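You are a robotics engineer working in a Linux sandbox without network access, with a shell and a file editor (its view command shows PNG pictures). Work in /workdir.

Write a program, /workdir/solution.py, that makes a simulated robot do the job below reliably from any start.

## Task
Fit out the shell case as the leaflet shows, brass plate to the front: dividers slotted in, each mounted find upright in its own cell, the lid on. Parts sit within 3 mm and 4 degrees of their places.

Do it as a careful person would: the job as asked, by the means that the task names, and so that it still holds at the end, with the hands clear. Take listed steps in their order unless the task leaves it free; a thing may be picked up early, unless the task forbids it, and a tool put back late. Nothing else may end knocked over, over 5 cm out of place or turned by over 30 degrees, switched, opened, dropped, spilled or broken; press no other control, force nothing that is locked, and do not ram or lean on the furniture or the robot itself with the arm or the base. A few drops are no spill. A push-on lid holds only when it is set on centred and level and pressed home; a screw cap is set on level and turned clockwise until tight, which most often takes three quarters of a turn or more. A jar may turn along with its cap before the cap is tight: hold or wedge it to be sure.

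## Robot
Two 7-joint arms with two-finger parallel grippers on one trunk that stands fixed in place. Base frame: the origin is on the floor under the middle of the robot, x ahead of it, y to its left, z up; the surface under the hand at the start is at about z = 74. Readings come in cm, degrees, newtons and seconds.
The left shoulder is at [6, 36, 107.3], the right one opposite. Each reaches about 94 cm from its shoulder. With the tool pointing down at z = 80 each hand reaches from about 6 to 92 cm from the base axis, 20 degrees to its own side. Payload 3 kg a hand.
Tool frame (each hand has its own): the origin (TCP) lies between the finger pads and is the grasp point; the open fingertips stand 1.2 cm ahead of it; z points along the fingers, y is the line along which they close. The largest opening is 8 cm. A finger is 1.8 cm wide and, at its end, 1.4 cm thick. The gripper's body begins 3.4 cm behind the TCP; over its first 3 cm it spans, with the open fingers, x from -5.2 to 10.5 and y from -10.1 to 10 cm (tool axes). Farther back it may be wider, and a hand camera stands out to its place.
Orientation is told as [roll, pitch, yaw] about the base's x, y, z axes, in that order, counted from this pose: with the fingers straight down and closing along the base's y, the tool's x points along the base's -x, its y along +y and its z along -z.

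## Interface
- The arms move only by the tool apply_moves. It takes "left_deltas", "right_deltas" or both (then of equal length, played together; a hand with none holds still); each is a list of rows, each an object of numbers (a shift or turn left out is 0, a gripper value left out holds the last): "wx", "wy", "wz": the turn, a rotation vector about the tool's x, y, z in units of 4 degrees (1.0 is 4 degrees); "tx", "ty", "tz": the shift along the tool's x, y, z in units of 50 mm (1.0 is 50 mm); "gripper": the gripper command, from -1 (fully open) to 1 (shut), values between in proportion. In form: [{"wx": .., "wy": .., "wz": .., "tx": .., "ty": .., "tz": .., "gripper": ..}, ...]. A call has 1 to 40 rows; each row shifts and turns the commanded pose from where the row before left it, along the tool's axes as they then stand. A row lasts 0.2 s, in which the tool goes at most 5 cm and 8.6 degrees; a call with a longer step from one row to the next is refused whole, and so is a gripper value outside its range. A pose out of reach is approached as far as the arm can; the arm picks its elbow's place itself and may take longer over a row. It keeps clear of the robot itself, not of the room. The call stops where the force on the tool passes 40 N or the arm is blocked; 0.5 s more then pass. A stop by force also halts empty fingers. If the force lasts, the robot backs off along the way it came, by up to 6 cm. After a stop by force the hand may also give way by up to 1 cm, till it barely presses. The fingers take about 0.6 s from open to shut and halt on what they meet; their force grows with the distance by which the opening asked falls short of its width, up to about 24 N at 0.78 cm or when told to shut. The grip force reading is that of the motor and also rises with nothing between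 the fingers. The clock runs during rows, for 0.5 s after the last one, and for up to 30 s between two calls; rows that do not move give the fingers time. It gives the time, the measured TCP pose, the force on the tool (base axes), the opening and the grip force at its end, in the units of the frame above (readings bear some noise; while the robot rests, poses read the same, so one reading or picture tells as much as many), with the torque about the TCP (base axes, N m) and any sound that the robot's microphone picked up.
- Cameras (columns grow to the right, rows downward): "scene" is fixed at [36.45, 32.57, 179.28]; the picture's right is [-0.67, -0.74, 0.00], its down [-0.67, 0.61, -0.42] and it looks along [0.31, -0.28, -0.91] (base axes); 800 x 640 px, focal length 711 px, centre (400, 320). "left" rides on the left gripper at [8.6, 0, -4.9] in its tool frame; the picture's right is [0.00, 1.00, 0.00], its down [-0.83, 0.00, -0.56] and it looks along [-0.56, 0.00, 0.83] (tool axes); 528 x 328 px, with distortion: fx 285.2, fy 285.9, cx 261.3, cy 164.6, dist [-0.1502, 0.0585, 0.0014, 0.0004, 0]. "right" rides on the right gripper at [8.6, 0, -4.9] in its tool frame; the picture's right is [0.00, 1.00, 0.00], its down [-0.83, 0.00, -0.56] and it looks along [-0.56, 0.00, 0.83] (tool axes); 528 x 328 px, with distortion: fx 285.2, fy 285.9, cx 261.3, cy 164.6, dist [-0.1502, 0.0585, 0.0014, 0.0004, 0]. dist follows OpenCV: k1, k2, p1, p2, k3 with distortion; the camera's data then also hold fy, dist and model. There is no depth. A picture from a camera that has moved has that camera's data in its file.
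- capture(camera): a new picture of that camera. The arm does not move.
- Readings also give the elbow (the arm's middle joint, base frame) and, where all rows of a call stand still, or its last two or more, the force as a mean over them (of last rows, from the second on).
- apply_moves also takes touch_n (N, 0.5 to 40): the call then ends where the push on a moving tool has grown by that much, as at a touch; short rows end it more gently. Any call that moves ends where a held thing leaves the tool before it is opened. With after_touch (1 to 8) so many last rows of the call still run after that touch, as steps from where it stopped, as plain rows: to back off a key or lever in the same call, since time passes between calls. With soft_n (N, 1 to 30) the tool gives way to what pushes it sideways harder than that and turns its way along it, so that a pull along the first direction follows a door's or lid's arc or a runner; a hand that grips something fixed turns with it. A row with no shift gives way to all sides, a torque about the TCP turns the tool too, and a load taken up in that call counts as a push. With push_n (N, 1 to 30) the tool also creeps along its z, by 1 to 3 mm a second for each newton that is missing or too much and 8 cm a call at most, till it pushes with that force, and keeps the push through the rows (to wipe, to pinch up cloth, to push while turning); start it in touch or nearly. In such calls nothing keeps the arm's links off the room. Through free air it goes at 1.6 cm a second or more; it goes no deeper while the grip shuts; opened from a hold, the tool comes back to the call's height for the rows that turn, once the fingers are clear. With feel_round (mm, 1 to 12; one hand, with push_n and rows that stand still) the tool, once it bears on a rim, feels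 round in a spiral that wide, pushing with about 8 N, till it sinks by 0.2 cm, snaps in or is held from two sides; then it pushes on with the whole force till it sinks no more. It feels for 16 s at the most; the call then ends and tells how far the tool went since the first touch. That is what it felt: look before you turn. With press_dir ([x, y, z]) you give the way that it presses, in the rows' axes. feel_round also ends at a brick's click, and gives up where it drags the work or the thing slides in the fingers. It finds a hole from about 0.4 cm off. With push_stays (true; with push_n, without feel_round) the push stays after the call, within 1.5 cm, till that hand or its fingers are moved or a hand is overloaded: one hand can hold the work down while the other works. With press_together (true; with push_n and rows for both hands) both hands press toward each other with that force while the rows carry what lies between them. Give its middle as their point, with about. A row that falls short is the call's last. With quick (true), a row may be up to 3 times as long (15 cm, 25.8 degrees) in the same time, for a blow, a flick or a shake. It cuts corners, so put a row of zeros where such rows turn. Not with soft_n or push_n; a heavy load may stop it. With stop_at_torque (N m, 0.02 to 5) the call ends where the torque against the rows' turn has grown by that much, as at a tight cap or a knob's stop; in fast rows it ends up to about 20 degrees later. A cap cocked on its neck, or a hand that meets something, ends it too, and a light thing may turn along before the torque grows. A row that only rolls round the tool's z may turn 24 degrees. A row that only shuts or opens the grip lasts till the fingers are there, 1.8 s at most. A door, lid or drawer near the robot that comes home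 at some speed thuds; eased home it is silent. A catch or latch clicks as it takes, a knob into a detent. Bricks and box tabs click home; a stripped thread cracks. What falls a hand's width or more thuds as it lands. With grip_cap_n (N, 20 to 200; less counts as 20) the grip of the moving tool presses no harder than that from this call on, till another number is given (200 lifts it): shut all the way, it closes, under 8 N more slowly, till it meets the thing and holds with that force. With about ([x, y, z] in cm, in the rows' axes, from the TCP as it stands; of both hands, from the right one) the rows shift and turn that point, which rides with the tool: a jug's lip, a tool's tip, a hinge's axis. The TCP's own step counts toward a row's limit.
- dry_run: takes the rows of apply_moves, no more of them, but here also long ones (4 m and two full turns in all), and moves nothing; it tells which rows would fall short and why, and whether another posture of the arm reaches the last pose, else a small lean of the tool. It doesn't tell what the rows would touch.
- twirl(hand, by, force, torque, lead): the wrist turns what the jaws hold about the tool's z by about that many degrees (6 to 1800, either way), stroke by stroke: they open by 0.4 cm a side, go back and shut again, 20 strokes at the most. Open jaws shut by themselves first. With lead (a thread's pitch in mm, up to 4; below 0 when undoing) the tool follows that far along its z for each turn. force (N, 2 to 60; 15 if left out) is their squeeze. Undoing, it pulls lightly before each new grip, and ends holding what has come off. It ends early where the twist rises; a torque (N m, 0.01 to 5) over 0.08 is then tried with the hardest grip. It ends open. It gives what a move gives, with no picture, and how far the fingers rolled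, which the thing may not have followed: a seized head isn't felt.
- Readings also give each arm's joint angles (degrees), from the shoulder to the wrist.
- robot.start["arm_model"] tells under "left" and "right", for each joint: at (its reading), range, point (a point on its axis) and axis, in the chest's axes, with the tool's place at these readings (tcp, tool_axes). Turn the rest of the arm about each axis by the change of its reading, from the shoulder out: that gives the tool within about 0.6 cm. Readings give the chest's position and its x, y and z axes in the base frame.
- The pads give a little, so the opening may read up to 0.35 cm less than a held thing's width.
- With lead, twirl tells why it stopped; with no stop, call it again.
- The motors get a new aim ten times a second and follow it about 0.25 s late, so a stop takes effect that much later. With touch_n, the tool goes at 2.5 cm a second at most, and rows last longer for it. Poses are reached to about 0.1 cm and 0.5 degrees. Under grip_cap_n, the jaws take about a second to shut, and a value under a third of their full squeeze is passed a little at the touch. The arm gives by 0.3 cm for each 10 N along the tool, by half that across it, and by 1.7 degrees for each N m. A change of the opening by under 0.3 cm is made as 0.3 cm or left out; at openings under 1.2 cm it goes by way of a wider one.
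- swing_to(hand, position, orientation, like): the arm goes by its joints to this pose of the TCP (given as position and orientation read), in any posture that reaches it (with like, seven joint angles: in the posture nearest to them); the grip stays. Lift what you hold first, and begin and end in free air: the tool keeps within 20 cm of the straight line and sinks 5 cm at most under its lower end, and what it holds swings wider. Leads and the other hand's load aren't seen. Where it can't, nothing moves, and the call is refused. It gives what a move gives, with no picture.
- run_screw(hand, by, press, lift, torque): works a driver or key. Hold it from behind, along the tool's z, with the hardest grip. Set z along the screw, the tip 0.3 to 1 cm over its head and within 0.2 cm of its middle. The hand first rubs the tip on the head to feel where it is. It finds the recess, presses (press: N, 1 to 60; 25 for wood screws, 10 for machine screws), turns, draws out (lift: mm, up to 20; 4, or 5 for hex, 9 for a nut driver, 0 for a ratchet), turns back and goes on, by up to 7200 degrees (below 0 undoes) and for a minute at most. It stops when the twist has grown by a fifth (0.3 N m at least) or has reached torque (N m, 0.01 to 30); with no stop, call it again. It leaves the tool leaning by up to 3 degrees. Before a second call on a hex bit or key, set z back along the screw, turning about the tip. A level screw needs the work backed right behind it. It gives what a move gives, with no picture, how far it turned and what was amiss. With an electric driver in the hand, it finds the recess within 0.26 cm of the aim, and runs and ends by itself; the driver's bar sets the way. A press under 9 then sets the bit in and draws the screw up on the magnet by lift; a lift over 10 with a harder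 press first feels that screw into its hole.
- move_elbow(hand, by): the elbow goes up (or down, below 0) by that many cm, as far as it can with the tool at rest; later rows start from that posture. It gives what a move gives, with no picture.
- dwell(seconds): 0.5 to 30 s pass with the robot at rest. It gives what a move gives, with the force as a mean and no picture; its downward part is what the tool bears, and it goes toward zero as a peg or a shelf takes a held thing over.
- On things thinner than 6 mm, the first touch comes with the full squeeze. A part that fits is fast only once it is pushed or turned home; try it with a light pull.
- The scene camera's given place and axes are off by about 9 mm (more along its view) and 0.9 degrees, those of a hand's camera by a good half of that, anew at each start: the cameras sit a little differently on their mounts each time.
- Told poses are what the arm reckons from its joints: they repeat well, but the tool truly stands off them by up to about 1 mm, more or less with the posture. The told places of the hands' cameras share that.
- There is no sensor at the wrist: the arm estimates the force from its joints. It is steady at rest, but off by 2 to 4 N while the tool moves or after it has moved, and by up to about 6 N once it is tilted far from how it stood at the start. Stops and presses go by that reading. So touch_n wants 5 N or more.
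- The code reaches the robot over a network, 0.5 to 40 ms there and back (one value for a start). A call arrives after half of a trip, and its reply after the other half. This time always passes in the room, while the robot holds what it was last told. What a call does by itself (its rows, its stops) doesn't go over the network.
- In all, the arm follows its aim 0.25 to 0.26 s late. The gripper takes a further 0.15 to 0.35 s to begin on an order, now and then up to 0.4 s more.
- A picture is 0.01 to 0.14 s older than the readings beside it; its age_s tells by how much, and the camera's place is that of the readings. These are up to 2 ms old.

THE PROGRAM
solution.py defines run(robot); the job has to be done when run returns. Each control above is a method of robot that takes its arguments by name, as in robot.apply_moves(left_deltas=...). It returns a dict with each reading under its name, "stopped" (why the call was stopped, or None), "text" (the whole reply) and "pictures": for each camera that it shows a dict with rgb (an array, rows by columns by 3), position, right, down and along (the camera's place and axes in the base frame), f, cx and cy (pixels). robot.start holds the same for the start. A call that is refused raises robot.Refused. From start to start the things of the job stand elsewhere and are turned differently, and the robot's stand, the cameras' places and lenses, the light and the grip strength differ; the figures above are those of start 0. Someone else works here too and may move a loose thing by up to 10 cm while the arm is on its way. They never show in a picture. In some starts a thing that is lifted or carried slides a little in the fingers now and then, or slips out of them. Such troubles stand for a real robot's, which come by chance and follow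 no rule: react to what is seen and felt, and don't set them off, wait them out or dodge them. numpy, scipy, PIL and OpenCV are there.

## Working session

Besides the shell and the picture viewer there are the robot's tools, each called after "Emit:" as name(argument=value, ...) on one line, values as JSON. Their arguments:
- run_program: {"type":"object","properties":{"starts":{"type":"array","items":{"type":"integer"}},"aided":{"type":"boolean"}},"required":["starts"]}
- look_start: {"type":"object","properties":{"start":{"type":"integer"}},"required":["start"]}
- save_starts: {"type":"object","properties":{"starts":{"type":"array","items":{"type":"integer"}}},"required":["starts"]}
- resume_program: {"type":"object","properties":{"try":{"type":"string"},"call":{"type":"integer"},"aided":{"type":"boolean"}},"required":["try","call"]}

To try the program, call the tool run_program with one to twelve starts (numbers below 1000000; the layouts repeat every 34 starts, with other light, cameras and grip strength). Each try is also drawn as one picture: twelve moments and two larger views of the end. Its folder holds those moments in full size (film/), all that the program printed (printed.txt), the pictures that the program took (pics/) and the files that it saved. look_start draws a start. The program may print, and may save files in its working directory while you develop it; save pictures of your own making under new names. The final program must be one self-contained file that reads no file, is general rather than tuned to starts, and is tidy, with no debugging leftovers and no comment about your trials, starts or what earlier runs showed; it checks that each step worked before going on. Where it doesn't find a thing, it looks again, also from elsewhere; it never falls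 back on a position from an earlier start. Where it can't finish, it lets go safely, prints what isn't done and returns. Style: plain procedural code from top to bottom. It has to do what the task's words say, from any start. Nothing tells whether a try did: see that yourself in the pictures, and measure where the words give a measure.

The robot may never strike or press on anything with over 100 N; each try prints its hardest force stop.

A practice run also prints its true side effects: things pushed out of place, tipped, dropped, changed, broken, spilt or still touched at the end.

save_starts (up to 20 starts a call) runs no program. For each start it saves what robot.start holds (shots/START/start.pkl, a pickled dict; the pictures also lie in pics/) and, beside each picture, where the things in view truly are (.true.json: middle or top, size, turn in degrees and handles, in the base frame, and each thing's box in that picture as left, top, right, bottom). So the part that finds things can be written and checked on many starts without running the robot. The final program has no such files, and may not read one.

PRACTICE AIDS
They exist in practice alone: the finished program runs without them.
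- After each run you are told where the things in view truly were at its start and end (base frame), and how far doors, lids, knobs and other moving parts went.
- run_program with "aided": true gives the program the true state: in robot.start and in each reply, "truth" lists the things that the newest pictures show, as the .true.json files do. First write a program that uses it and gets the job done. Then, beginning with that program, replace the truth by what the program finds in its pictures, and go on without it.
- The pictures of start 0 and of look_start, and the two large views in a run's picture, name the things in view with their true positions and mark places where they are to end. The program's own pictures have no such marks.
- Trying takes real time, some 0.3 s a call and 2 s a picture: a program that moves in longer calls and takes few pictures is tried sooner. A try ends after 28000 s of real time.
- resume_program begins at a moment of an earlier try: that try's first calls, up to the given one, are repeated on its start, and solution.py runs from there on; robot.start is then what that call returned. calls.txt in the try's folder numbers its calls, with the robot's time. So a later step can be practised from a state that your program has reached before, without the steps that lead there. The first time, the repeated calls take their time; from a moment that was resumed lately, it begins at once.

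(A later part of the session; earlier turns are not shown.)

```bash
cd /workdir && cat src/f_survey.py src/g_looks.py
```

```text
# ---------------------------------------------------------------- searching the table

WORK_MIDDLE, WORK_HALF = (70.0, 0.0), (30.0, 66.0)


def table_map(view, height, grain):
    """The work area at this height as seen from above: points, colours, and what is in sight."""
    points = plane_points(flat_pose((*WORK_MIDDLE, height)), WORK_HALF, grain)
    return (points, *top_view(view, points))


def is_teal(colours):
    red, green, blue = np.moveaxis(tints(colours), -1, 0)
    return (blue - red > 0.05) & (green - red > 0.05) & (np.abs(blue - green) < 0.09)


def pattern_scores(values, grain, half, patterns, yaws):
    """For each point of a map, how well it matches all patterns of (x, y) at best, and at which yaw."""
    local = plane_points(np.eye(4), (half, half), grain)
    best, best_yaw = np.full(values.shape, -np.inf), np.zeros(values.shape)
    for yaw in yaws:
        x, y, _ = np.moveaxis(local @ turned(UP * yaw), -1, 0)
        score = np.min([cv2.filter2D(values.astype(np.float32), -1, pattern.astype(np.float32),
                                     borderType=cv2.BORDER_CONSTANT) for pattern in patterns(x, y)], 0)
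        best_yaw[score > best], best = yaw, np.maximum(score, best)
    return best, best_yaw


def evenly(mask):
    return mask / mask.sum()


def peaks(scores, points, least, spacing, count):
    """Indices of the highest scores that lie apart from each other."""
    scores, found = scores.copy(), []
    while len(found) < count and scores.max() > least:
        found.append(np.unravel_index(scores.argmax(), scores.shape))
        scores[np.linalg.norm(points - points[found[-1]], axis=-1) < spacing] = -np.inf
    return found


def frame_pattern(x, y):
    beyond = np.maximum(np.abs(x) - CASE_HALF[0], np.abs(y) - CASE_HALF[1])
    return [evenly((beyond < 0.2) & (beyond > -1.8)) - evenly((beyond < -4) | ((beyond > 1.5) & (beyond < 2.5)))]


def spot_frames(view):
    """Rough poses, but for quarter turns, of the teal frames in a view: "case", and "lid" with its knob."""
    points, colours, seen = table_map(view, TABLE + 2.3, 0.4)
    scores, yaws = pattern_scores(is_teal(colours) & seen, 0.4, 19, frame_pattern, range(-90, 90, 3))
    frames = {}
    for index in peaks(scores, points, 0.45, 15, 2):
        pose = flat_pose((*points[index][:2], TABLE), wrapped(yaws[index], 90))
        tint = tints(top_view(view, plane_points(at_height(pose, TABLE + 4), (2.4, 2.4), 0.15))[0])
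        brass = (tint[..., 2] < 0.75 * np.median(tint[..., 2])) & (tint[..., 1] > 0.65 * tint[..., 0])
        frames.setdefault("lid" if brass.mean() > 0.02 else "case", pose)
    return frames


def spot_finds(view):
    """Rough poses of the finds that a view shows, by name."""
    points, colours, seen = table_map(view, TABLE + 2.2, 0.2)
    plain = seen & ~is_teal(colours)
    if plain.sum() < 100:
        return {}
    value = colours.max(-1)
    level = np.percentile(value[plain], 60)
    dark = np.clip((0.57 - value / level) / 0.15, 0, 1) * plain
    radius = np.linalg.norm(plane_points(np.eye(4), (3.2, 3.2), 0.2), axis=-1)

    def mean(values, inner, outer):
        return cv2.filter2D(values.astype(np.float32), -1, evenly((radius >= inner) & (radius < outer)))

    shell = mean(colours * (1.02 - dark)[..., None], 0, 1) / mean(1.02 - dark, 0, 1)[..., None]
    looks = np.dstack([tints(shell), shell.max(-1) / level, mean(dark, 1.1, 2.1), mean(dark, 2.6, 3.1)])
    misses = [(looks - FIND_LOOKS[name]) / LOOKS_SPREAD / (1.7 if "glass" in name else 1) for name in FINDS]
    likeness = np.dstack([-np.minimum(miss ** 2, LOOKS_MOST).sum(-1) for miss in misses])
    likeness[mean(seen, 0, 1.7) < 0.95] = -99
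    likeness[likeness < likeness.max(-1, keepdims=True) - 3] = -99
    found = {}
    for name, scores in zip(FINDS, np.moveaxis(likeness, -1, 0)):
        for index in peaks(scores, points, -13, 3, 3):
            pose = flat_pose((*points[index][:2], TABLE + BOARD_THICK))
            width = pixels_for(view, pose, 1.2)
            pose, share, _ = fit_outline([view], pose, round_outline(name), (0, 0, 0, 1, 1, 0),
                                         (width, width / 2, width / 4 + 2), slack=width / (3 if "scallop" in name else 6))
            score = scores[np.linalg.norm((points - pose[:3, 3])[..., :2], axis=-1) < 0.35].max(initial=-99)
            view.setdefault("dbg", []).append((name, pose, share, score, 0)); view["looks"] = looks, points
            if share + score / 50 > 0.55:
                found[name] = pose
                break
    return found


def pixels_for(view, pose, length):
    return length * view["focal"][0] / np.linalg.norm(pose[:3, 3] - view["pose"][:3, 3])


def greyness(colours, warmest):
    return np.clip((warmest - warmth(colours)) / 0.04, 0, 1) * (warmth(colours) > 0)


def divider_patterns(kind):
    def patterns(x, y):
        beyond = np.abs(y) - DIVIDER_LENGTH[kind] / 2
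        line, ends = (np.abs(x) < 0.35) & (beyond < 0), (np.abs(x) < 0.35) & (np.abs(beyond - 1.2) < 0.9)
        return [evenly(line) - 0.7 * evenly((beyond < 0) & (np.abs(x - side) < 0.3)) - 0.3 * evenly(ends)
                for side in (-2.4, 2.4)]
    return patterns


def spot_dividers(view, kind):
    """Poses of the dividers of a kind that stand upright in their holders, the nearest first."""
    points, colours, seen = table_map(view, TABLE + 2.4, 0.25)
    grey = np.where(seen, greyness(colours, 0.125) - 0.5, 0)
    matches = {each: pattern_scores(grey, 0.25, 14, divider_patterns(each), np.arange(-90, 90, 2.0))
               for each in DIVIDER_LENGTH}
    scores, yaws = matches[kind]
    best = np.max([match[0] for match in matches.values()], 0)
    tried, found = [], []
    for index in peaks(best, points, 0.75, 3.5, 14):
        pose = flat_pose((*points[index][:2], TABLE + BOARD_THICK), yaws[index])
        if any(abs((inverse(other) @ pose)[0, 3]) < 2.5 and apart(other, pose)[0] < 15 for other in tried):
            continue
        tried.append(pose)
        width = pixels_for(view, pose, 1.2)
        pose, share, _ = fit_outline([view], pose, divider_outline(kind), (0, 0, 2, 1, 1, 0), (width, width / 2, 3, 2))
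        if scores[index] == best[index] and share > 0.6 and beyond_edge(world["case"], CASE_HALF, pose[:3, 3]) > 0:
            found.append(pose)
    return sorted(found, key=lambda pose: pose[0, 3])



def grey_bars(views, kind, point):
    """Rough poses of the middles of grey bars, as long as a divider, that all views show near a point."""
    ground, heights = plane_points(flat_pose((*point[:2], TABLE)), (21, 21), 0.3), np.arange(0.3, 8, 0.4)
    grey, sights = np.ones((len(heights), *ground.shape[:2])), np.zeros((len(heights), *ground.shape[:2]))
    for view, level in product(views, range(len(heights))):
        colours, seen = top_view(view, ground + UP * heights[level])
        grey[level] = np.minimum(grey[level], np.where(seen, greyness(colours, 0.11), 1))
        sights[level] += seen
    grey *= sights > 1
    for pose, half in seated_dividers() + [(world["case"], (*CASE_INSIDE, CASE_FLOOR - 0.3))]:
        grey[(heights < pose[2, 3] + half[2] + 0.4 - TABLE)[:, None, None] & (beyond_edge(pose, half[:2], ground) < 0.5)] = 0
    scores, yaws = pattern_scores(grey.max(0), 0.3, 13.5, divider_patterns(kind), np.arange(-90, 90, 2.0))
    bars = []
    for index in peaks(scores, ground, 0.3, 3, 3):
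        pose = flat_pose(ground[index], yaws[index])
        across, along, _ = np.moveaxis(carried(inverse(pose), ground), -1, 0)
        level, *cell = np.nonzero((grey > 0.5) & (np.abs(across) < 1.5) & (np.abs(along) < DIVIDER_LENGTH[kind] / 2))
        if len(level) > 50:
            slope, height = np.polyfit(along[tuple(cell)], heights[level], 1)
            bars.append(nudged(pose, (np.degrees(np.arctan(slope)), 0, 0, np.median(across[tuple(cell)]), 0, height)))
    return bars


def notch_contrast(views, kind, pose):
    """How much the places where a divider has its notches differ from its face beside them."""
    aside, height = NOTCHES[kind]
    contrast = 0.0
    for view, side in product(views, (-1, 1)):
        eye = unit(carried(inverse(pose), view["pose"][:3, 3]))
        points = [[(np.sign(eye[0]) * DIVIDER_THICK / 2, side * aside + y, height + z) for y in np.arange(-1.2, 1.21, 0.1)] for z in (-0.3, 0, 0.3)]
        colours, seen = top_view(view, carried(pose, points))
        line = np.log(colours + 4).mean(0)
        contrast += seen.all() * abs(eye[0]) * np.linalg.norm(line - np.median(line, 0), axis=1)[8:-8].max()
    return contrast


def spot_fallen_divider(views, kind, point):
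    """The pose of a divider that stands, lies or leans anywhere near a point, if the views show one."""
    sizes = {0: (DIVIDER_THICK, DIVIDER_HEIGHT), 90: (DIVIDER_HEIGHT, DIVIDER_THICK)}
    fits = []
    for bar, (roll, (width, height)), lean in product(grey_bars(views, kind, point), sizes.items(), (0, -25, 25)):
        def outline(eye):
            return box_outline(eye, (width / 2, DIVIDER_LENGTH[kind] / 2), -height / 2, height / 2, ANY_CHANGE, 0.3)
        middle, share, _ = fit_outline(views, nudged(bar, (0, lean, 0, 0, 0, 0)), outline, (2, 8, 2, 1, 1, 1), (12, 8, 5, 3, 2))
        poses = [nudged(middle, (0, roll + flip, 0, 0, 0, 0)) @ pose_of(-UP * DIVIDER_HEIGHT / 2) for flip in (0, 180)]
        fits.append((share, max(poses, key=lambda pose: notch_contrast(views, kind, pose) + 2 * pose[2, 2])))
        print("   bar", ps(bar), roll, lean, ps(middle), "%.2f" % share, ["%.2f" % notch_contrast(views, kind, pose) for pose in poses])
    share, pose = max(fits, key=lambda fit: fit[0], default=(0, None))
    return pose if share > 0.45 else None

# ---------------------------------------------------------------- looking for things

def look_from(hand, pose):
    """A view from a pose, with empty fingers opened out of its way."""
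    travel(hand, pose)
    if world["holding"] != hand and reading(hand, "finger_gap") < MAX_GAP - 0.3:
        set_gap(hand, MAX_GAP)
    return look(hand)


def look_from_afar(hand, point, distance, yaw=0.0, lean=12.0):
    """A view of a point, from as far over it as the arm reaches."""
    pose = looking_at(point, distance, yaw, lean)
    back = unit((SHOULDER[hand] - pose[:3, 3]) * (1, 1, 0))
    for _ in range(60):
        if spare_reach(hand, pose) > 1.5:
            break
        pose = shifted(pose, 0.7 * back)
    return look_from(hand, pose)


def look_from_above(hand, point):
    """A close view straight down on a point."""
    poses = [tool_pose((*point[:2], TABLE + 15), yaw, 22) @ pose_of(-CAMERA_PLACE) for yaw in range(-180, 180, 15)]
    yaw = tool_angles(hand, world["aim"][hand])[1]
    return look_from(hand, min(poses, key=lambda pose: abs(tool_angles(hand, pose)[1] - yaw)
                               + 1000 * max(0, 2 - spare_reach(hand, pose))))


def seek(what, hand, point, spot, distance=34.0):
    """Looks at a point, then round it, then all over the table, till spot(view) finds something."""
    near = [(hand, point + offset) for offset in ((0, 0, 0), (-6, 7, 0), (4, -7, 0))]
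    far = sorted((np.array([x, y, TABLE]) for x in (60, 80) for y in (-48, -24, -1, 24, 48)),
                 key=lambda place: np.linalg.norm(place - point))
    for camera, place in near + [(nearer_hand(place), place) for place in far]:
        found = spot(look_from_afar(camera, place, distance))
        if found is not None:
            return found
    raise Trouble(f"{what} is nowhere to be seen")


def case_in(view):
    """The case's pose, if the view shows it well."""
    outline = shut_case_outline if world["shut"] else case_outline
    view["screens"] = seated_dividers()
    fits = [fit_outline([view], world["case"], outline, ON_TABLE, (20, 12, 6, 3, 2))]
    if fits[0][1] < 0.7:
        fits += [fit_outline([view], rough, outline, ON_TABLE, (20, 12, 6, 3, 2))
                 for what, rough in spot_frames(view).items() if what == "case" or world["shut"]]
    pose, share, doubt = max(fits, key=lambda fit: fit[1])
    return pose if share > 0.5 and doubt.max() < 0.15 else None


def see_case(hand):
    world["case"] = seek("the case", hand, world["case"][:3, 3] + (-1, 0, 2), case_in, 28)


def check_case(view, outline=case_outline):
    """Brings the case's pose up to date from a close view; tells whether it is about where it was."""
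    view["screens"] = view.get("screens", []) + seated_dividers()
    pose, share, _ = fit_outline([view], world["case"], outline, (0, 0, 0.2, 0.1, 0.1, 0), (10, 5, 3, 2))
    print("   check_case", view["n"], ps(inverse(world["case"]) @ pose), round(share, 2))
    if share < 0.5 or apart(pose, world["case"])[0] > 0.4:
        return False
    world["case"] = pose
    return True


def lid_in(view, otherwise=None):
    """The lid's pose, if the view shows it well."""
    rough = spot_frames(view).get("lid")
    if rough is None:
        return otherwise
    on_case = beyond_edge(world["case"], CASE_HALF, rough[:3, 3]) < 0
    guesses = [rough @ flat_pose(UP * (CASE_HEIGHT - LID_LIP / 2 if on_case else BOARD_THICK), turn) for turn in (0, 90)]
    fits = [fit_outline([view], fit_outline([view], guess, lid_outline, ON_TABLE, (20, 12, 6))[0],
                        lid_outline, (0.7, 0.7, 1, 1, 1, 0.3), (6, 3, 2)) for guess in guesses]
    pose, share, doubt = max(fits, key=lambda fit: fit[1])
    return pose if share > 0.55 and doubt[3:].max() < 0.15 else otherwise


def slot_pose(slot):
    _, place, yaw = slot
    return world["case"] @ flat_pose((*place, CASE_FLOOR), yaw)


def divider_box(kind, pose):
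    return (nudged(pose, (0, 0, 0, 0, 0, DIVIDER_HEIGHT / 2)),
            (DIVIDER_THICK / 2, DIVIDER_LENGTH[kind] / 2, DIVIDER_HEIGHT / 2))


def seated_dividers():
    return [divider_box(slot[0], slot_pose(slot)) for slot in world["slotted"]]


def calibrate(hand):
    """Finds how the hand's camera truly sits and how it tints colours, from views of the empty case."""
    turn = -SIDE[hand] * 90
    for _ in range(3):
        rough = seek("the case", hand, world["case"][:3, 3], lambda view: spot_frames(view).get("case"))
        views = [look_from_afar(hand, rough[:3, 3] + (x, y, 2), distance, yaw, lean) for x, y, distance, yaw, lean in
                 ((-3, 0, 25, 0, 12), (1, 0, 21, 0, -18), (-5, 0, 16, turn / 3, 0),
                  (0, -turn / 30, 25, turn, 10), (0, 0, 21, turn * 1.4, -15))]
        spread = (0.6, 0.6, 0.6, 0.5, 0.5, 0.5)
        case = fit_outline(views[:1], rough, case_outline, ON_TABLE, (30, 20, 12, 6))[0]
        case = fit_outline(views, case, case_outline, ON_TABLE, (14, 8, 4), spread)[0]
        world["case"], share, _ = fit_outline(views, case, empty_case_outline, ON_TABLE, (2, 1.5), spread)
        print("calibrate", hand, round(share, 2), world["mount"][hand], ps(world["case"]))
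        if share > 0.75:
            colours, seen = top_view(views[0], plane_points(shifted(world["case"], UP * CASE_FLOOR), (6, 7), 0.3))
            gains = FELT / np.median(colours[seen], 0)
            world["gains"][hand] = np.float32(gains / gains.mean())
            return world["case"]
        world["mount"][hand] = np.zeros(6)
    raise Trouble("the case cannot be made out")


def match_arms(cases):
    """Makes both arms reckon alike, from where each of them has seen the case."""
    if np.less(apart(*cases.values()), (0.8, 1.2)).all():
        world["case"] = flat_pose(np.mean([case[:3, 3] for case in cases.values()], 0),
                                  np.mean([yaw_of(case) for case in cases.values()]))
        for hand, case in cases.items():
            world["skew"][hand] = world["case"] @ inverse(case)
            world["aim"][hand] = world["skew"][hand] @ world["aim"][hand]


def beside_case(hand):
    """The middle of the stretch of table on the hand's side of the case."""
    return world["case"][:3, 3] + (0, SIDE[hand] * (CASE_HALF[1] + BOARD_HALF[1] + 4), 0)


def note_finds(view):
    """Notes the loose finds that a view shows, and gives them."""
    seen = {name: pose for name, pose in spot_finds(view).items() if name not in world["placed"]}
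    world["finds"].update(seen)
    return seen


def survey(hand):
    """Notes the board on the hand's side of the case, and the loose finds that show round it."""
    def board_in(view):
        note_finds(view)
        world["lid"] = lid_in(view, world["lid"])
        guesses = [world["boards"][hand]] if hand in world["boards"] else []
        for kind in DIVIDER_LENGTH:
            pair = [pose for pose in spot_dividers(view, kind) if SIDE[hand] * (pose - world["case"])[1, 3] > 0]
            if len(pair) == 2 and world["stock"].setdefault(kind, hand) == hand:
                guesses = [at_height(nudged(pair[0], (0, 0, 0, -HOLDERS_AHEAD[0], 0, 0)), TABLE)]
        for guess in guesses:
            pose, share, _ = fit_outline([view], guess, board_outline, (0, 0, 0.3, 0.3, 0.3, 0), (8, 4, 2))
            print("   board", view["n"], ps(guess), ps(pose), round(share, 2))
            if share > 0.3:
                return pose
        return None

    middle = world["boards"][hand][:3, 3] if hand in world["boards"] else beside_case(hand)
    world["boards"][hand] = seek(f"the {hand} board", hand, middle + (-4, 0, 0), board_in, 40)


def hand_points(gap):
    """Points on the outside of the fingers, the gripper's body and its camera, in tool axes."""
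    finger = [(x, side * (gap / 2 + y), z) for side in (-1, 1) for x in (-0.9, 0, 0.9)
              for y, z in ((0, 1.2), (0.7, 1.2), (1.4, 1.2), (1.4, -0.6), (1.95, -1.5), (2.5, -2.4))]
    body = [(x, y, -3.4) for x in (-2, 2) for y in range(-10, 11, 2)]
    return np.array(finger + body + [(x, y, -4.6) for x in (-5.2, 7.2, 9, 11) for y in (-2.2, 0, 2.2)])


def frame_boxes(pose, width, height):
    """The four bars of a frame of the case's size, as boxes."""
    return [(pose @ pose_of(outward * (CASE_HALF[k] - width / 2) + UP * height / 2),
             np.abs(outward) * width / 2 + along * CASE_HALF[1 - k] + UP * height / 2) for k, outward, along in walls()]


def obstacles(but):
    """Boxes round what stands on the table, but for the finds and the dividers of the kind named."""
    boxes = frame_boxes(world["case"], CASE_HALF[0] - CASE_INSIDE[0], CASE_HEIGHT) + seated_dividers()
    boxes += [(world["case"], (*CASE_HALF, CASE_FLOOR)), (world["lid"], (*CASE_HALF, LID_TOP)), (world["lid"], (0.9, 0.9, KNOB_TOP))]
    for kind, hand in world["stock"].items():
        rows = [world["boards"][hand] @ pose_of((ahead, 0, BOARD_THICK)) for ahead in HOLDERS_AHEAD]
        boxes += [(row @ pose_of((0, side * HOLDERS_ASIDE, HOLDER_HALF[2])), HOLDER_HALF) for row in rows for side in (-1, 1)]
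        taken = sum(slot[0] == kind for slot in world["slotted"]) + (but == kind)
        boxes += [divider_box(kind, row) for row in rows[taken:]]
    return boxes


def room_round(tool, gap, but):
    """How far the open hand at this pose stays from the table's things, but for the one it takes."""
    points = carried(tool, hand_points(gap))
    bodies = [(np.linalg.norm((points - pose[:3, 3])[:, :2], axis=1) - 2.05, TABLE + 3.4)
              for name, pose in world["finds"].items() if name != but]
    bodies += [(beyond_edge(pose, half[:2], points), pose[2, 3] + half[2]) for pose, half in obstacles(but)]
    over_boards = min(np.maximum(beyond_edge(board, BOARD_HALF, points), points[:, 2] - TABLE - BOARD_THICK).min()
                      for board in world["boards"].values())
    if over_boards < 0.1 or points[:, 2].min() < TABLE + 0.1:
        return -1.0
    return min(np.maximum(level, points[:, 2] - top).min() for level, top in bodies)


# ---------------------------------------------------------------- sliding things

def shove(hand, face, distance, gap=7.0):
    """Slides a thing along the face's x axis with open fingers, their tips at the face's middle; tells how far."""
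    way = np.sign(distance) * face[:3, 0]
    for lean in np.arange(0, -17, -1.0):
        start = shifted(face @ tool_pose((0, 0, 0), 0, lean) @ pose_of((0, 0, -FINGERTIP)), -1.7 * way)
        end = shifted(start, (abs(distance) + 0.8) * way)
        if min(spare_reach(hand, pose) for pose in (start, end)) > 0.7:
            break
    set_gap(hand, gap)
    gone = 0.0
    if (travel(hand, at_height(start, CLEAR - 2)) and move(hand, shifted(start, UP), step=0.5, touch_n=TOUCH)
            and creep(hand, start, step=0.5)):
        move(hand, shifted(world["aim"][hand], (end - start)[:3, 3]), step=SLIDE_STEP, touch_n=25)
        st(hand, "shoved")
        gone = max((tool_now(hand) - start)[:3, 3] @ way - 0.8, 0)
        move(hand, shifted(world["aim"][hand], -0.8 * way), step=0.4)
    rise(hand, CLEAR)
    return np.sign(distance) * gone


def slide_case(distance):
    """Slides the case by its front wall: away from the robot, or toward it below 0."""
    hand = nearer_hand(world["case"][:3, 3])
    wall = CASE_HALF[0] if distance > 0 else CASE_INSIDE[0]
    for _ in range(3):
        see_case(hand)
        before = world["case"]
        face = nudged(before, (0, 0, 0, -wall, 0, CASE_HEIGHT - 1.5 - (distance > 0)))
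        world["case"] = nudged(before, (0, 0, 0, shove(hand, face, distance), 0, 0))
        see_case(hand)
        gone = (world["case"] - before)[0, 3]
        world["drawn"]["case"] -= gone
        print("case slid", ps(world["case"]), world["drawn"])
        if abs(distance) - abs(gone) < 0.5:
            return
        distance -= gone


def slide_board(hand, distance):
    """Pulls a board nearer by its front divider, or pushes it back by its front edge."""
    survey(hand)
    before = world["boards"][hand]
    if distance < 0:
        gone = shove(hand, nudged(before, (0, 0, 0, HOLDERS_AHEAD[0] + DIVIDER_THICK / 2, 0, BOARD_THICK + 1.3)), distance, 5.0)
    else:
        gone = shove(hand, nudged(before, (0, 0, 0, -BOARD_HALF[0], 0, 0.35)), distance)
    world["boards"][hand] = nudged(before, (0, 0, 0, gone, 0, 0))
    survey(hand)
    world["drawn"][hand] += before[0, 3] - world["boards"][hand][0, 3]
    print("board slid", hand, ps(before), ps(world["boards"][hand]), world["drawn"])
```

```bash
cd /workdir && cat src/h_dividers.py src/j_lid.py src/k_main.py
```

```text
# ---------------------------------------------------------------- the dividers

def half_turned(pose, turn):
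    return pose @ flat_pose((0, 0, 0), turn)


def divider_hold(kind, ahead, height):
    """The tool on a divider's faces, its camera toward the -y end, which lies that far ahead."""
    return tool_pose((0, ahead - DIVIDER_LENGTH[kind] / 2, height), 90)


def turn_into_slot(hand, slot, hold):
    """The half turn with which a hand best brings a divider to its slot; None if it gets there with neither."""
    turn = max((0, 180), key=lambda turn: spare_reach(hand, half_turned(slot_pose(slot), turn) @ hold))
    return turn if spare_reach(hand, half_turned(slot_pose(slot), turn) @ hold) > 0.6 else None


def ways_into_slot(slot, pose, aheads=ENDS_AHEAD[:1], gap=DIVIDER_GAP):
    """Hands, grips and turns that take an upright divider from a pose to a slot, the best first."""
    kind = slot[0]
    ways = []
    for hand, flip, ahead, height, turn in product(SIDE, (0, 180), aheads, DIVIDER_GRIPS, (0, 180)):
        hold = divider_hold(kind, ahead, height)
        pick, place = half_turned(pose, flip) @ hold, half_turned(slot_pose(slot), turn) @ hold
        spare = min(spare_reach(hand, pick), spare_reach(hand, place))
        if spare > 0.6:
            swing = abs(tool_angles(hand, pick)[1] - tool_angles(hand, place)[1])
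            merit = min(room_round(pick, gap, kind), 0.3) - height / 10 + ahead / 50 - swing / 5000 + min(spare, 2) / 50
            ways.append((merit, hand, half_turned(pose, flip), hold, turn))
    return sorted(ways, key=lambda way: -way[0])


def draw_board_near(kind):
    """Pulls a board nearer till a hand reaches its far divider from straight above."""
    hand = world["stock"][kind]
    slot = next(slot for slot in reversed(SLOTS) if slot[0] == kind)
    for _ in range(3):
        for distance in np.arange(0, MOST_PULL, 0.5):
            if ways_into_slot(slot, nudged(world["boards"][hand], (0, 0, 0, HOLDERS_AHEAD[1] + 0.2 - distance, 0, BOARD_THICK))):
                break
        if distance == 0:
            return
        slide_board(hand, -distance - 0.6)


def locate_divider(kind):
    hand = world["stock"][kind]
    holders = carried(world["boards"][hand], (HOLDERS_AHEAD[0], 0, 2))

    def nearest(view):
        note_finds(view)
        world["lid"] = lid_in(view, world["lid"])
        return next(iter(spot_dividers(view, kind)), None)

    return seek(f"a {kind} divider", hand, holders + (-2, 0, 0), nearest, 30)


def take_divider(hand, kind, pose, hold):
    """Grips a divider and lifts it from its holders; tells whether it is in the hand."""
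    set_gap(hand, DIVIDER_GAP)
    travel(hand, pose @ pose_of((0, -2, 4.5)) @ hold)
    view = look(hand)
    seen = fit_outline([view], pose, divider_outline(kind), (0, 0, 0.5, 0.3, 0.3, 0), (12, 6))[0]
    seen, share, _ = fit_outline([view], seen, end_outline(kind, ANY_CHANGE), (0, 0, 0.5, 0.3, 0.3, 0), (4, 2))
    print("   hover", view["n"], ps(inverse(pose) @ seen), round(share, 2), _)
    if share < 0.5 or apart(seen, pose)[0] > 0.7:
        return False
    if move(hand, seen @ pose_of(UP * 2.5) @ hold, seen @ hold, step=0.5, touch_n=TOUCH):
        settle(hand, seen @ hold)
        gap = set_gap(hand, 0); st(hand, "gripped")
        if 0.2 < gap < 0.6:
            rise(hand, seen[2, 3] + hold[2, 3] + 1.5, step=0.3)
            rise(hand, DIVIDER_CARRY)
            return True
        set_gap(hand, DIVIDER_GAP)
    rise(hand, CLEAR)
    return False


def hover_over_case(hand, goal, height, screens):
    """Carries a part to the pose that goal() gives, and looks whether the case still stands there."""
    for _ in range(3):
        travel(hand, at_height(goal(), height), height, step=3)
        view = look(hand)
        view["screens"] = screens(view["tool"])
        if check_case(view):
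            return
        see_case(hand)
    raise Trouble("the case cannot be made out")


def gauge_divider(hand, slot, turn, hold):
    """Stands the held divider on top of a wall, which levels it; gives the tool's pose on it."""
    kind, place, yaw = slot

    def on_wall():
        tops = [world["case"] @ flat_pose((*side * np.sign(place) * np.add(CASE_HALF, CASE_INSIDE) / 2, CASE_HEIGHT), yaw + turn)
                for side in (-1, 1)]
        return max(tops, key=lambda top: spare_reach(hand, top @ hold)) @ hold

    hover_over_case(hand, on_wall, DIVIDER_CARRY, lambda tool: [divider_box(kind, tool @ inverse(hold))])
    if move(hand, shifted(on_wall(), 0.3 * UP), step=0.3, touch_n=TOUCH):
        move(hand, shifted(on_wall(), -0.8 * UP), step=0.1, touch_n=TOUCH)
    view = look(hand)
    rests = view["tool"] @ inverse(hold); print("   on wall", ps(inverse(on_wall() @ inverse(hold)) @ rests), world["reply"]["stopped"] is not None)
    rests = flat_pose((*rests[:2, 3], TABLE + CASE_HEIGHT), yaw_of(rests))
    held, share, _ = fit_outline([view], rests, end_outline(kind, MORE_TEAL), (0, 0, 0.5, 0.15, 0.5, 0), (30, 10, 3, 2))
    print("   held", view["n"], ps(inverse(rests) @ held), round(share, 2), _)
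    rise(hand, view["tool"][2, 3] + 0.8, step=0.4)
    return inverse(held) @ view["tool"]


def lower_divider(hand, slot, turn, hold):
    """Lets one end into its slot, then the other, and slides the divider down; tells whether it is home."""
    def stage(height, back=0.0, slant=0.0):
        """The tool with the divider raised, drawn back from the wall at its -y end, and its other end lifted."""
        end = pose_of((0, -DIVIDER_LENGTH[slot[0]] / 2, 0))
        return half_turned(slot_pose(slot), turn) @ end @ pose_of((0, back, height), turned((slant, 0, 0))) @ inverse(end) @ hold

    above, inside = CASE_DEPTH + 0.5, CASE_DEPTH - 0.55
    hover_over_case(hand, lambda: stage(above, 0.15, 3), stage(above, 0.15, 3)[2, 3],
                    lambda tool: [divider_box(slot[0], tool @ inverse(hold))])
    settle(hand, stage(above, 0.15, 3), 0.035)
    for goal in (stage(inside, 0.15, 3), stage(inside, -0.04, 3), stage(inside, -0.04)):
        ok = creep(hand, goal)
        if ok: settle(hand, goal, 0.035, 2)
        print("   step", ps(hold @ inverse(stage(0)) @ tool_now(hand) @ inverse(hold)), reading(hand, "wrist_force"), ok)
        if not ok:
            return False
    creep(hand, stage(-0.2))
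    print("   step", ps(hold @ inverse(stage(0)) @ tool_now(hand) @ inverse(hold)), reading(hand, "wrist_force"))
    return (tool_now(hand) - stage(0))[2, 3] < 0.25


def seat_divider(slot, hand, turn, hold):
    """Puts the held divider into its slots and lets it go."""
    for _ in range(5):
        hold = gauge_divider(hand, slot, turn, hold)
        if lower_divider(hand, slot, turn, hold):
            set_gap(hand, DIVIDER_GAP)
            rise(hand, CLEAR, step=0.5)
            return
        look(hand); pt(slot[0])
        rise(hand, DIVIDER_CARRY + 1.5, step=0.3)
    raise Trouble(f"a {slot[0]} divider does not go into its slots")


def locate_fallen_divider(kind, point):
    """The pose of a divider that has slipped from the fingers near a point, if it shows there."""
    hand = nearer_hand(point)
    for offset in ((0, 0, 0), (-6, 5, 0), (6, -5, 0)):
        target = np.array([*point[:2], TABLE + 2]) + offset
        views = [look_from_afar(hand, target, 31, yaw, lean) for yaw, lean in ((-65, 5), (0, 25), (65, 5))]
        for view in views:
            view["screens"] = seated_dividers() + frame_boxes(world["case"], CASE_HALF[0] - CASE_INSIDE[0], CASE_HEIGHT)
        note_finds(views[1])
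        pose = spot_fallen_divider(views, kind, target)
        print("FALLEN", views[0]["n"], None if pose is None else ps(pose @ pose_of(UP * 1.3))); pt(kind)
        if pose is not None:
            return pose
    return None


def grip_fallen(hand, tool, gap, width):
    """Comes down along the tool's axis, grips something that wide and lifts it; tells whether it did."""
    set_gap(hand, gap)
    above = tool @ pose_of(-3.5 * UP)
    travel(hand, above, CLEAR + 2)
    settle(hand, above)
    creep(hand, tool, step=0.35)
    st(hand, "at fallen %.2f" % apart(tool_now(hand), tool)[0])
    if apart(tool_now(hand), tool)[0] < 0.5 and abs(set_gap(hand, 0) - width) < 0.3:
        st(hand, "gripped")
        rise(hand, tool[2, 3] + 3, step=0.4)
        rise(hand, CLEAR + 2)
        return True
    st(hand, "missed")
    set_gap(hand, gap)
    move(hand, above, step=0.5)
    return False


def ways_to_hand_over(slot, pose):
    """For a lying divider: a hand that takes it by its edges, and how the other hand then gets it by its faces."""
    kind = slot[0]
    ways = []
    for giver, flip, from_end, camera in product(SIDE, (0, 180), (1.2, 2.2, 3.5, 4.5, 5.7), (1, -1)):
        lying = half_turned(pose, flip)
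        down, ahead = np.array([-np.sign(lying[2, 0]), 0, 0]), np.array([0, camera, 0])
        grip = pose_of((0, DIVIDER_LENGTH[kind] / 2 - from_end, DIVIDER_HEIGHT / 2) + down * (DIVIDER_THICK / 2 - FINGERTIP),
                       np.array([ahead, np.cross(down, ahead), down]).T)
        hold = divider_hold(kind, next(each for each in ENDS_AHEAD if DIVIDER_LENGTH[kind] - from_end - each > 9), DIVIDER_GRIPS[0])
        meeting = min((pose_of(HANDOVER, turned((45 * SIDE[giver], 0, 0)) @ turned(UP * yaw)) for yaw in (90, -90)),
                      key=lambda each: (each @ grip)[2, 2])
        turn = turn_into_slot(OTHER[giver], slot, hold)
        if turn is not None and spare_reach(giver, lying @ grip) > 0.4:
            merit = min(room_round(shifted(lying @ grip, 0.3 * UP), LYING_GAP, kind), 0.25) + 0.03 * camera - from_end / 200
            ways.append((merit, giver, lying, grip, meeting, hold, turn))
    return sorted(ways, key=lambda way: -way[0])


def hand_over(giver, grip, meeting, hold):
    """The other hand takes the divider over in the air; tells whether it has it."""
    taker = OTHER[giver]
    gives, takes = meeting @ grip, meeting @ hold
    rise(giver, HANDOVER[2] - 4, step=3)
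    move(giver, gives, step=3, turn=5, rest=3)
    settle(giver, gives)
    set_gap(taker, 3.0)
    move(taker, takes @ pose_of(-9 * UP), takes @ pose_of(-3 * UP), step=3, rest=3)
    settle(taker, takes @ pose_of(-3 * UP))
    st(giver, "giver %.2f %.2f" % apart(tool_now(giver), gives)); look(taker)
    taken = creep(taker, takes, step=0.5) and 0.2 < set_gap(taker, 0) < 0.6
    st(taker, "taker %.2f %.2f" % apart(tool_now(taker), takes))
    leaver, world["holding"] = (giver, taker) if taken else (taker, giver)
    set_gap(leaver, 4.5)
    move(leaver, world["aim"][leaver] @ pose_of(-8 * UP), step=1.5)
    park(leaver)
    return taken


def take_fallen_divider(slot, pose, attempt):
    """Picks up a divider however it rests; gives the hand, its turn and its hold, or None if that failed."""
    kind = slot[0]
    roll = wrapped(np.degrees(np.arctan2(pose[2, 0], pose[2, 2])), 360)
    nearest = 0 if abs(roll) < 40 else 90 * np.sign(roll)
    middle = pose_of(UP * DIVIDER_HEIGHT / 2)
    level = pose @ middle @ pose_of((0, 0, 0), turned((0, roll - np.clip(roll, nearest - 14, nearest + 14), 0))) @ inverse(middle)
    gap = DIVIDER_GAP + np.radians(max(abs(roll) - 14, 0)) * DIVIDER_HEIGHT
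    ways = ways_to_hand_over(slot, level) if nearest else ways_into_slot(slot, level, ENDS_AHEAD, gap)
    print("   roll %.0f" % roll, "ways", [round(way[0], 2) for way in ways[:8]])
    if not ways:
        raise Trouble(f"a {kind} divider has fallen out of reach")
    way = ways[2 * attempt % len(ways)]
    if not nearest:
        _, hand, level, hold, turn = way
        return (hand, turn, hold) if grip_fallen(hand, level @ hold, gap, DIVIDER_THICK) else None
    _, giver, level, grip, meeting, hold, turn = way
    if not grip_fallen(giver, level @ grip, LYING_GAP, DIVIDER_HEIGHT):
        return None
    if not any(hand_over(giver, grip, meeting, hold) for _ in range(2)):
        raise Trouble(f"a {kind} divider cannot be handed over")
    return OTHER[giver], turn, hold


def take_stock_divider(slot):
    """Takes a divider from its holders; gives the hand, its turn and its hold, or None if that failed."""
    ways = ways_into_slot(slot, locate_divider(slot[0]))
    if not ways:
        raise Trouble(f"a {slot[0]} divider is out of reach")
    merit, hand, pose, hold, turn = ways[0]
    print("divider", slot, hand, "merit %.2f" % merit, ps(pose), hold[2, 3], turn)
    return (hand, turn, hold) if take_divider(hand, slot[0], pose, hold) else None


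def sits_in_slot(slot, pose):
    return min(np.max(np.divide(apart(half_turned(slot_pose(slot), turn), pose), (0.4, 6))) for turn in (0, 180)) < 1


def slot_divider(slot):
    fallen, misses = None, 0
    for _ in range(10):
        if fallen is not None:
            fallen = locate_fallen_divider(slot[0], fallen[:3, 3])
        try:
            if fallen is None or not sits_in_slot(slot, fallen):
                held = take_stock_divider(slot) if fallen is None else take_fallen_divider(slot, fallen, misses)
                if held is None:
                    misses += 1
                    continue
                seat_divider(slot, *held)
        except Slipped as slip:
            fallen, misses = slip.args[0] @ pose_of((-2, 0, 0)), 0
            continue
        world["slotted"].append(slot)
        see_case(nearer_hand(slot_pose(slot)[:3, 3])); print("RESULT divider", ps(world["case"])); pt(slot[0])
        return
    raise Trouble(f"a {slot[0]} divider does not go into its slots")


# ---------------------------------------------------------------- the lid

def lid_seat(turn=0):
    return world["case"] @ flat_pose((0, 0, CASE_HEIGHT - LID_LIP), turn)


def ways_onto_case(pose):
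    """Hands, grips and turns that take the lid to the case, the best first; the camera looks from a corner."""
    ways = []
    for hand, yaw, turn in product(SIDE, (48, -48, 132, -132), (0, 180)):
        hold = tool_pose(UP * KNOB_GRIP, yaw)
        pick, place = pose @ hold, lid_seat(turn) @ hold
        if min(spare_reach(hand, pick), spare_reach(hand, place)) > 0.7:
            yaws = [tool_angles(hand, each)[1] for each in (pick, place)]
            ways.append((abs(yaws[0] - yaws[1]) + abs(yaws[1]) / 5, hand, hold, turn))
    return sorted(ways, key=lambda way: way[0])


def take_lid(hand, pose, hold):
    """Grips the lid's knob and lifts it; tells whether it is in the hand."""
    set_gap(hand, 4)
    travel(hand, pose @ pose_of(UP * 4.5) @ hold)
    view = look(hand)
    seen, share, _ = fit_outline([view], pose, lid_outline, (0.1, 0.1, 0.5, 0.3, 0.3, 0.05), (12, 6, 3, 2))
    print("   hover", view["n"], ps(inverse(pose) @ seen), round(share, 2), _); pt("glazed")
    if share < 0.5 or apart(seen, pose)[0] > 0.7:
        return False
    if move(hand, seen @ pose_of(UP * 2.5) @ hold, seen @ hold, step=0.5, touch_n=TOUCH):
        settle(hand, seen @ hold)
        gap = set_gap(hand, 0); st(hand, "gripped")
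        if 1.4 < gap < 2.1:
            rise(hand, LID_CARRY, step=0.5)
            return True
        set_gap(hand, 4)
    rise(hand, CLEAR)
    return False


def lid_in_hand(view, hold):
    """The pose of the held lid, which may have slid down in the fingers."""
    fits = [fit_outline([view], view["tool"] @ inverse(shifted(hold, UP * slid)), lid_outline,
                        (1, 1, 2, 0.3, 0.3, 0.3), (24, 12, 6, 3, 2)) for slid in (0, -0.5, -1, 0.5, 1, 1.5)]
    held, share, _ = max(fits, key=lambda fit: fit[1])
    print("   held", view["n"], ps(hold @ inverse(view["tool"]) @ held), round(share, 2), _); pt("glazed")
    return held


def line_up_lid(hand, turn, hold):
    """Holds the lid just over the case and measures both through its glass; gives the tool's pose on it."""
    for _ in range(3):
        travel(hand, at_height(lid_seat(turn) @ hold, LID_CARRY), LID_CARRY, step=2)
        hold = inverse(lid_in_hand(look(hand), hold)) @ tool_now(hand)
        move(hand, shifted(lid_seat(turn), UP * (LID_LIP + 0.7)) @ hold, step=0.4, touch_n=TOUCH)
        view = look(hand)
        held = lid_in_hand(view, hold)
        hold, view["screens"] = inverse(held) @ view["tool"], frame_boxes(held, LID_FRAME, LID_TOP)
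        if check_case(view, grid_outline):
            break
        see_case(OTHER[hand])
    return hold


def lower_lid(hand, turn, hold):
    """Presses the held lid down into the case; tells whether it went home."""
    seat = lid_seat(turn) @ hold
    above = shifted(seat, UP * (LID_LIP + 0.2))
    move(hand, above, step=0.3, touch_n=TOUCH)
    settle(hand, above, 0.035)
    ok = creep(hand, shifted(seat, -0.3 * UP), 0.2)
    st(hand, "lid down %s %s" % (ok, ps(inverse(lid_seat(turn)) @ tool_now(hand) @ inverse(hold))))
    return (tool_now(hand) - seat)[2, 3] < 0.2


def put_lid_on():
    for _ in range(5):
        side = nearer_hand(world["lid"][:3, 3])
        world["lid"] = seek("the lid", side, world["lid"][:3, 3], lid_in, 28)
        off = inverse(lid_seat()) @ world["lid"]; print("lid at", ps(off))
        if np.all(np.abs(off[:3, 3]) < (0.5, 0.5, 0.2)) and tilt_of(off) < 0.7 and abs(wrapped(yaw_of(off), 180)) < 2:
            world["shut"] = True
            return
        ways = ways_onto_case(world["lid"])
        if not ways:
            raise Trouble("the lid is out of reach")
        _, hand, hold, turn = ways[0]
        try:
            if take_lid(hand, world["lid"], hold):
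                for _ in range(3):
                    hold = line_up_lid(hand, turn, hold)
                    if lower_lid(hand, turn, hold):
                        break
                set_gap(hand, 4)
                rise(hand, CLEAR + 2)
                world["lid"] = lid_seat()
        except Slipped:
            world["lid"] = at_height(tool_now(hand) @ inverse(hold), TABLE)
    raise Trouble("the lid is not on")


# ---------------------------------------------------------------- the job

def look_round():
    """Finds the case, the boards, the lid and the finds, and calibrates both hand cameras."""
    for hand in SIDE:
        park(hand)
    frames = spot_frames(look("scene"))
    world["case"] = frames.get("case", flat_pose((*WORK_MIDDLE, TABLE)))
    world["lid"] = frames.get("lid")
    match_arms({hand: calibrate(hand) for hand in SIDE})
    for hand in SIDE:
        survey(hand)
    if len(world["stock"]) < len(DIVIDER_LENGTH):
        raise Trouble("the dividers are not where their boards are")
    if world["lid"] is None:
        world["lid"] = seek("the lid", "left", beside_case("left"), lid_in)


def draw_work_near():
    distance = min(world["case"][0, 3] - CASE_WORKS_AT, MOST_PULL)
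    if distance > 1:
        slide_case(-distance)
    for kind in DIVIDER_LENGTH:
        draw_board_near(kind)


def put_case_back():
    if world["drawn"]["case"] > MAY_STAY + 0.3:
        slide_case(world["drawn"]["case"] - MAY_STAY + 0.2)


def put_work_back():
    put_case_back()
    for hand in [*SIDE] * 3:
        if world["drawn"][hand] > MAY_STAY / 2:
            slide_board(hand, world["drawn"][hand])


def check_finds():
    for name in FINDS:
        if not true_up_find(nearer_hand(cell_pose(name)[:3, 3]), name):
            world["placed"].remove(name)
            place_find(name)


def do_job():
    look_round(); mark("looked")
    tidy_finds(); mark("tidied")
    draw_work_near(); mark("drawn")
    for slot in SLOTS:
        slot_divider(slot)
    mark("slotted")
    place_finds(); mark("placed")
    put_case_back()
    check_finds(); mark("checked")
    put_lid_on(); mark("shut")


def let_go():
    """Sets down whatever a hand still holds, and clears both hands away."""
    hand = world["holding"]
    if hand is not None:
        move(hand, at_height(world["aim"][hand], TABLE + FINGERTIP), step=0.3, touch_n=TOUCH)
        set_gap(hand, min(reading(hand, "finger_gap") + 0.6, MAX_GAP))
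    for hand in SIDE:
        rise(hand, CLEAR + 4)
    for hand in SIDE:
        park(hand)


def undone():
    return ([f"a {slot[0]} divider" for slot in SLOTS if slot not in world["slotted"]]
            + [f"the {name}" for name in FINDS if name not in world["placed"]] + ["the lid"] * (not world["shut"]))


def run(robot):
    cameras = ("scene", *SIDE)
    world.update(robot=robot, reply=robot.start, holding=None, boards={}, stock={}, finds={},
                 slotted=[], placed=[], shut=False, drawn={"case": 0.0, "left": 0.0, "right": 0.0},
                 mount={camera: np.zeros(6) for camera in cameras}, skew={camera: np.eye(4) for camera in cameras},
                 gains={camera: np.ones(3, np.float32) for camera in cameras})
    world["aim"] = {hand: tool_now(hand) for hand in SIDE}
    for stage in (do_job, put_work_back):
        try:
            stage()
        except (Trouble, robot.Refused) as trouble:
            print(f"Stopped: {trouble}. Not fitted: {', '.join(undone()) or 'nothing'}.")
        let_go()
```

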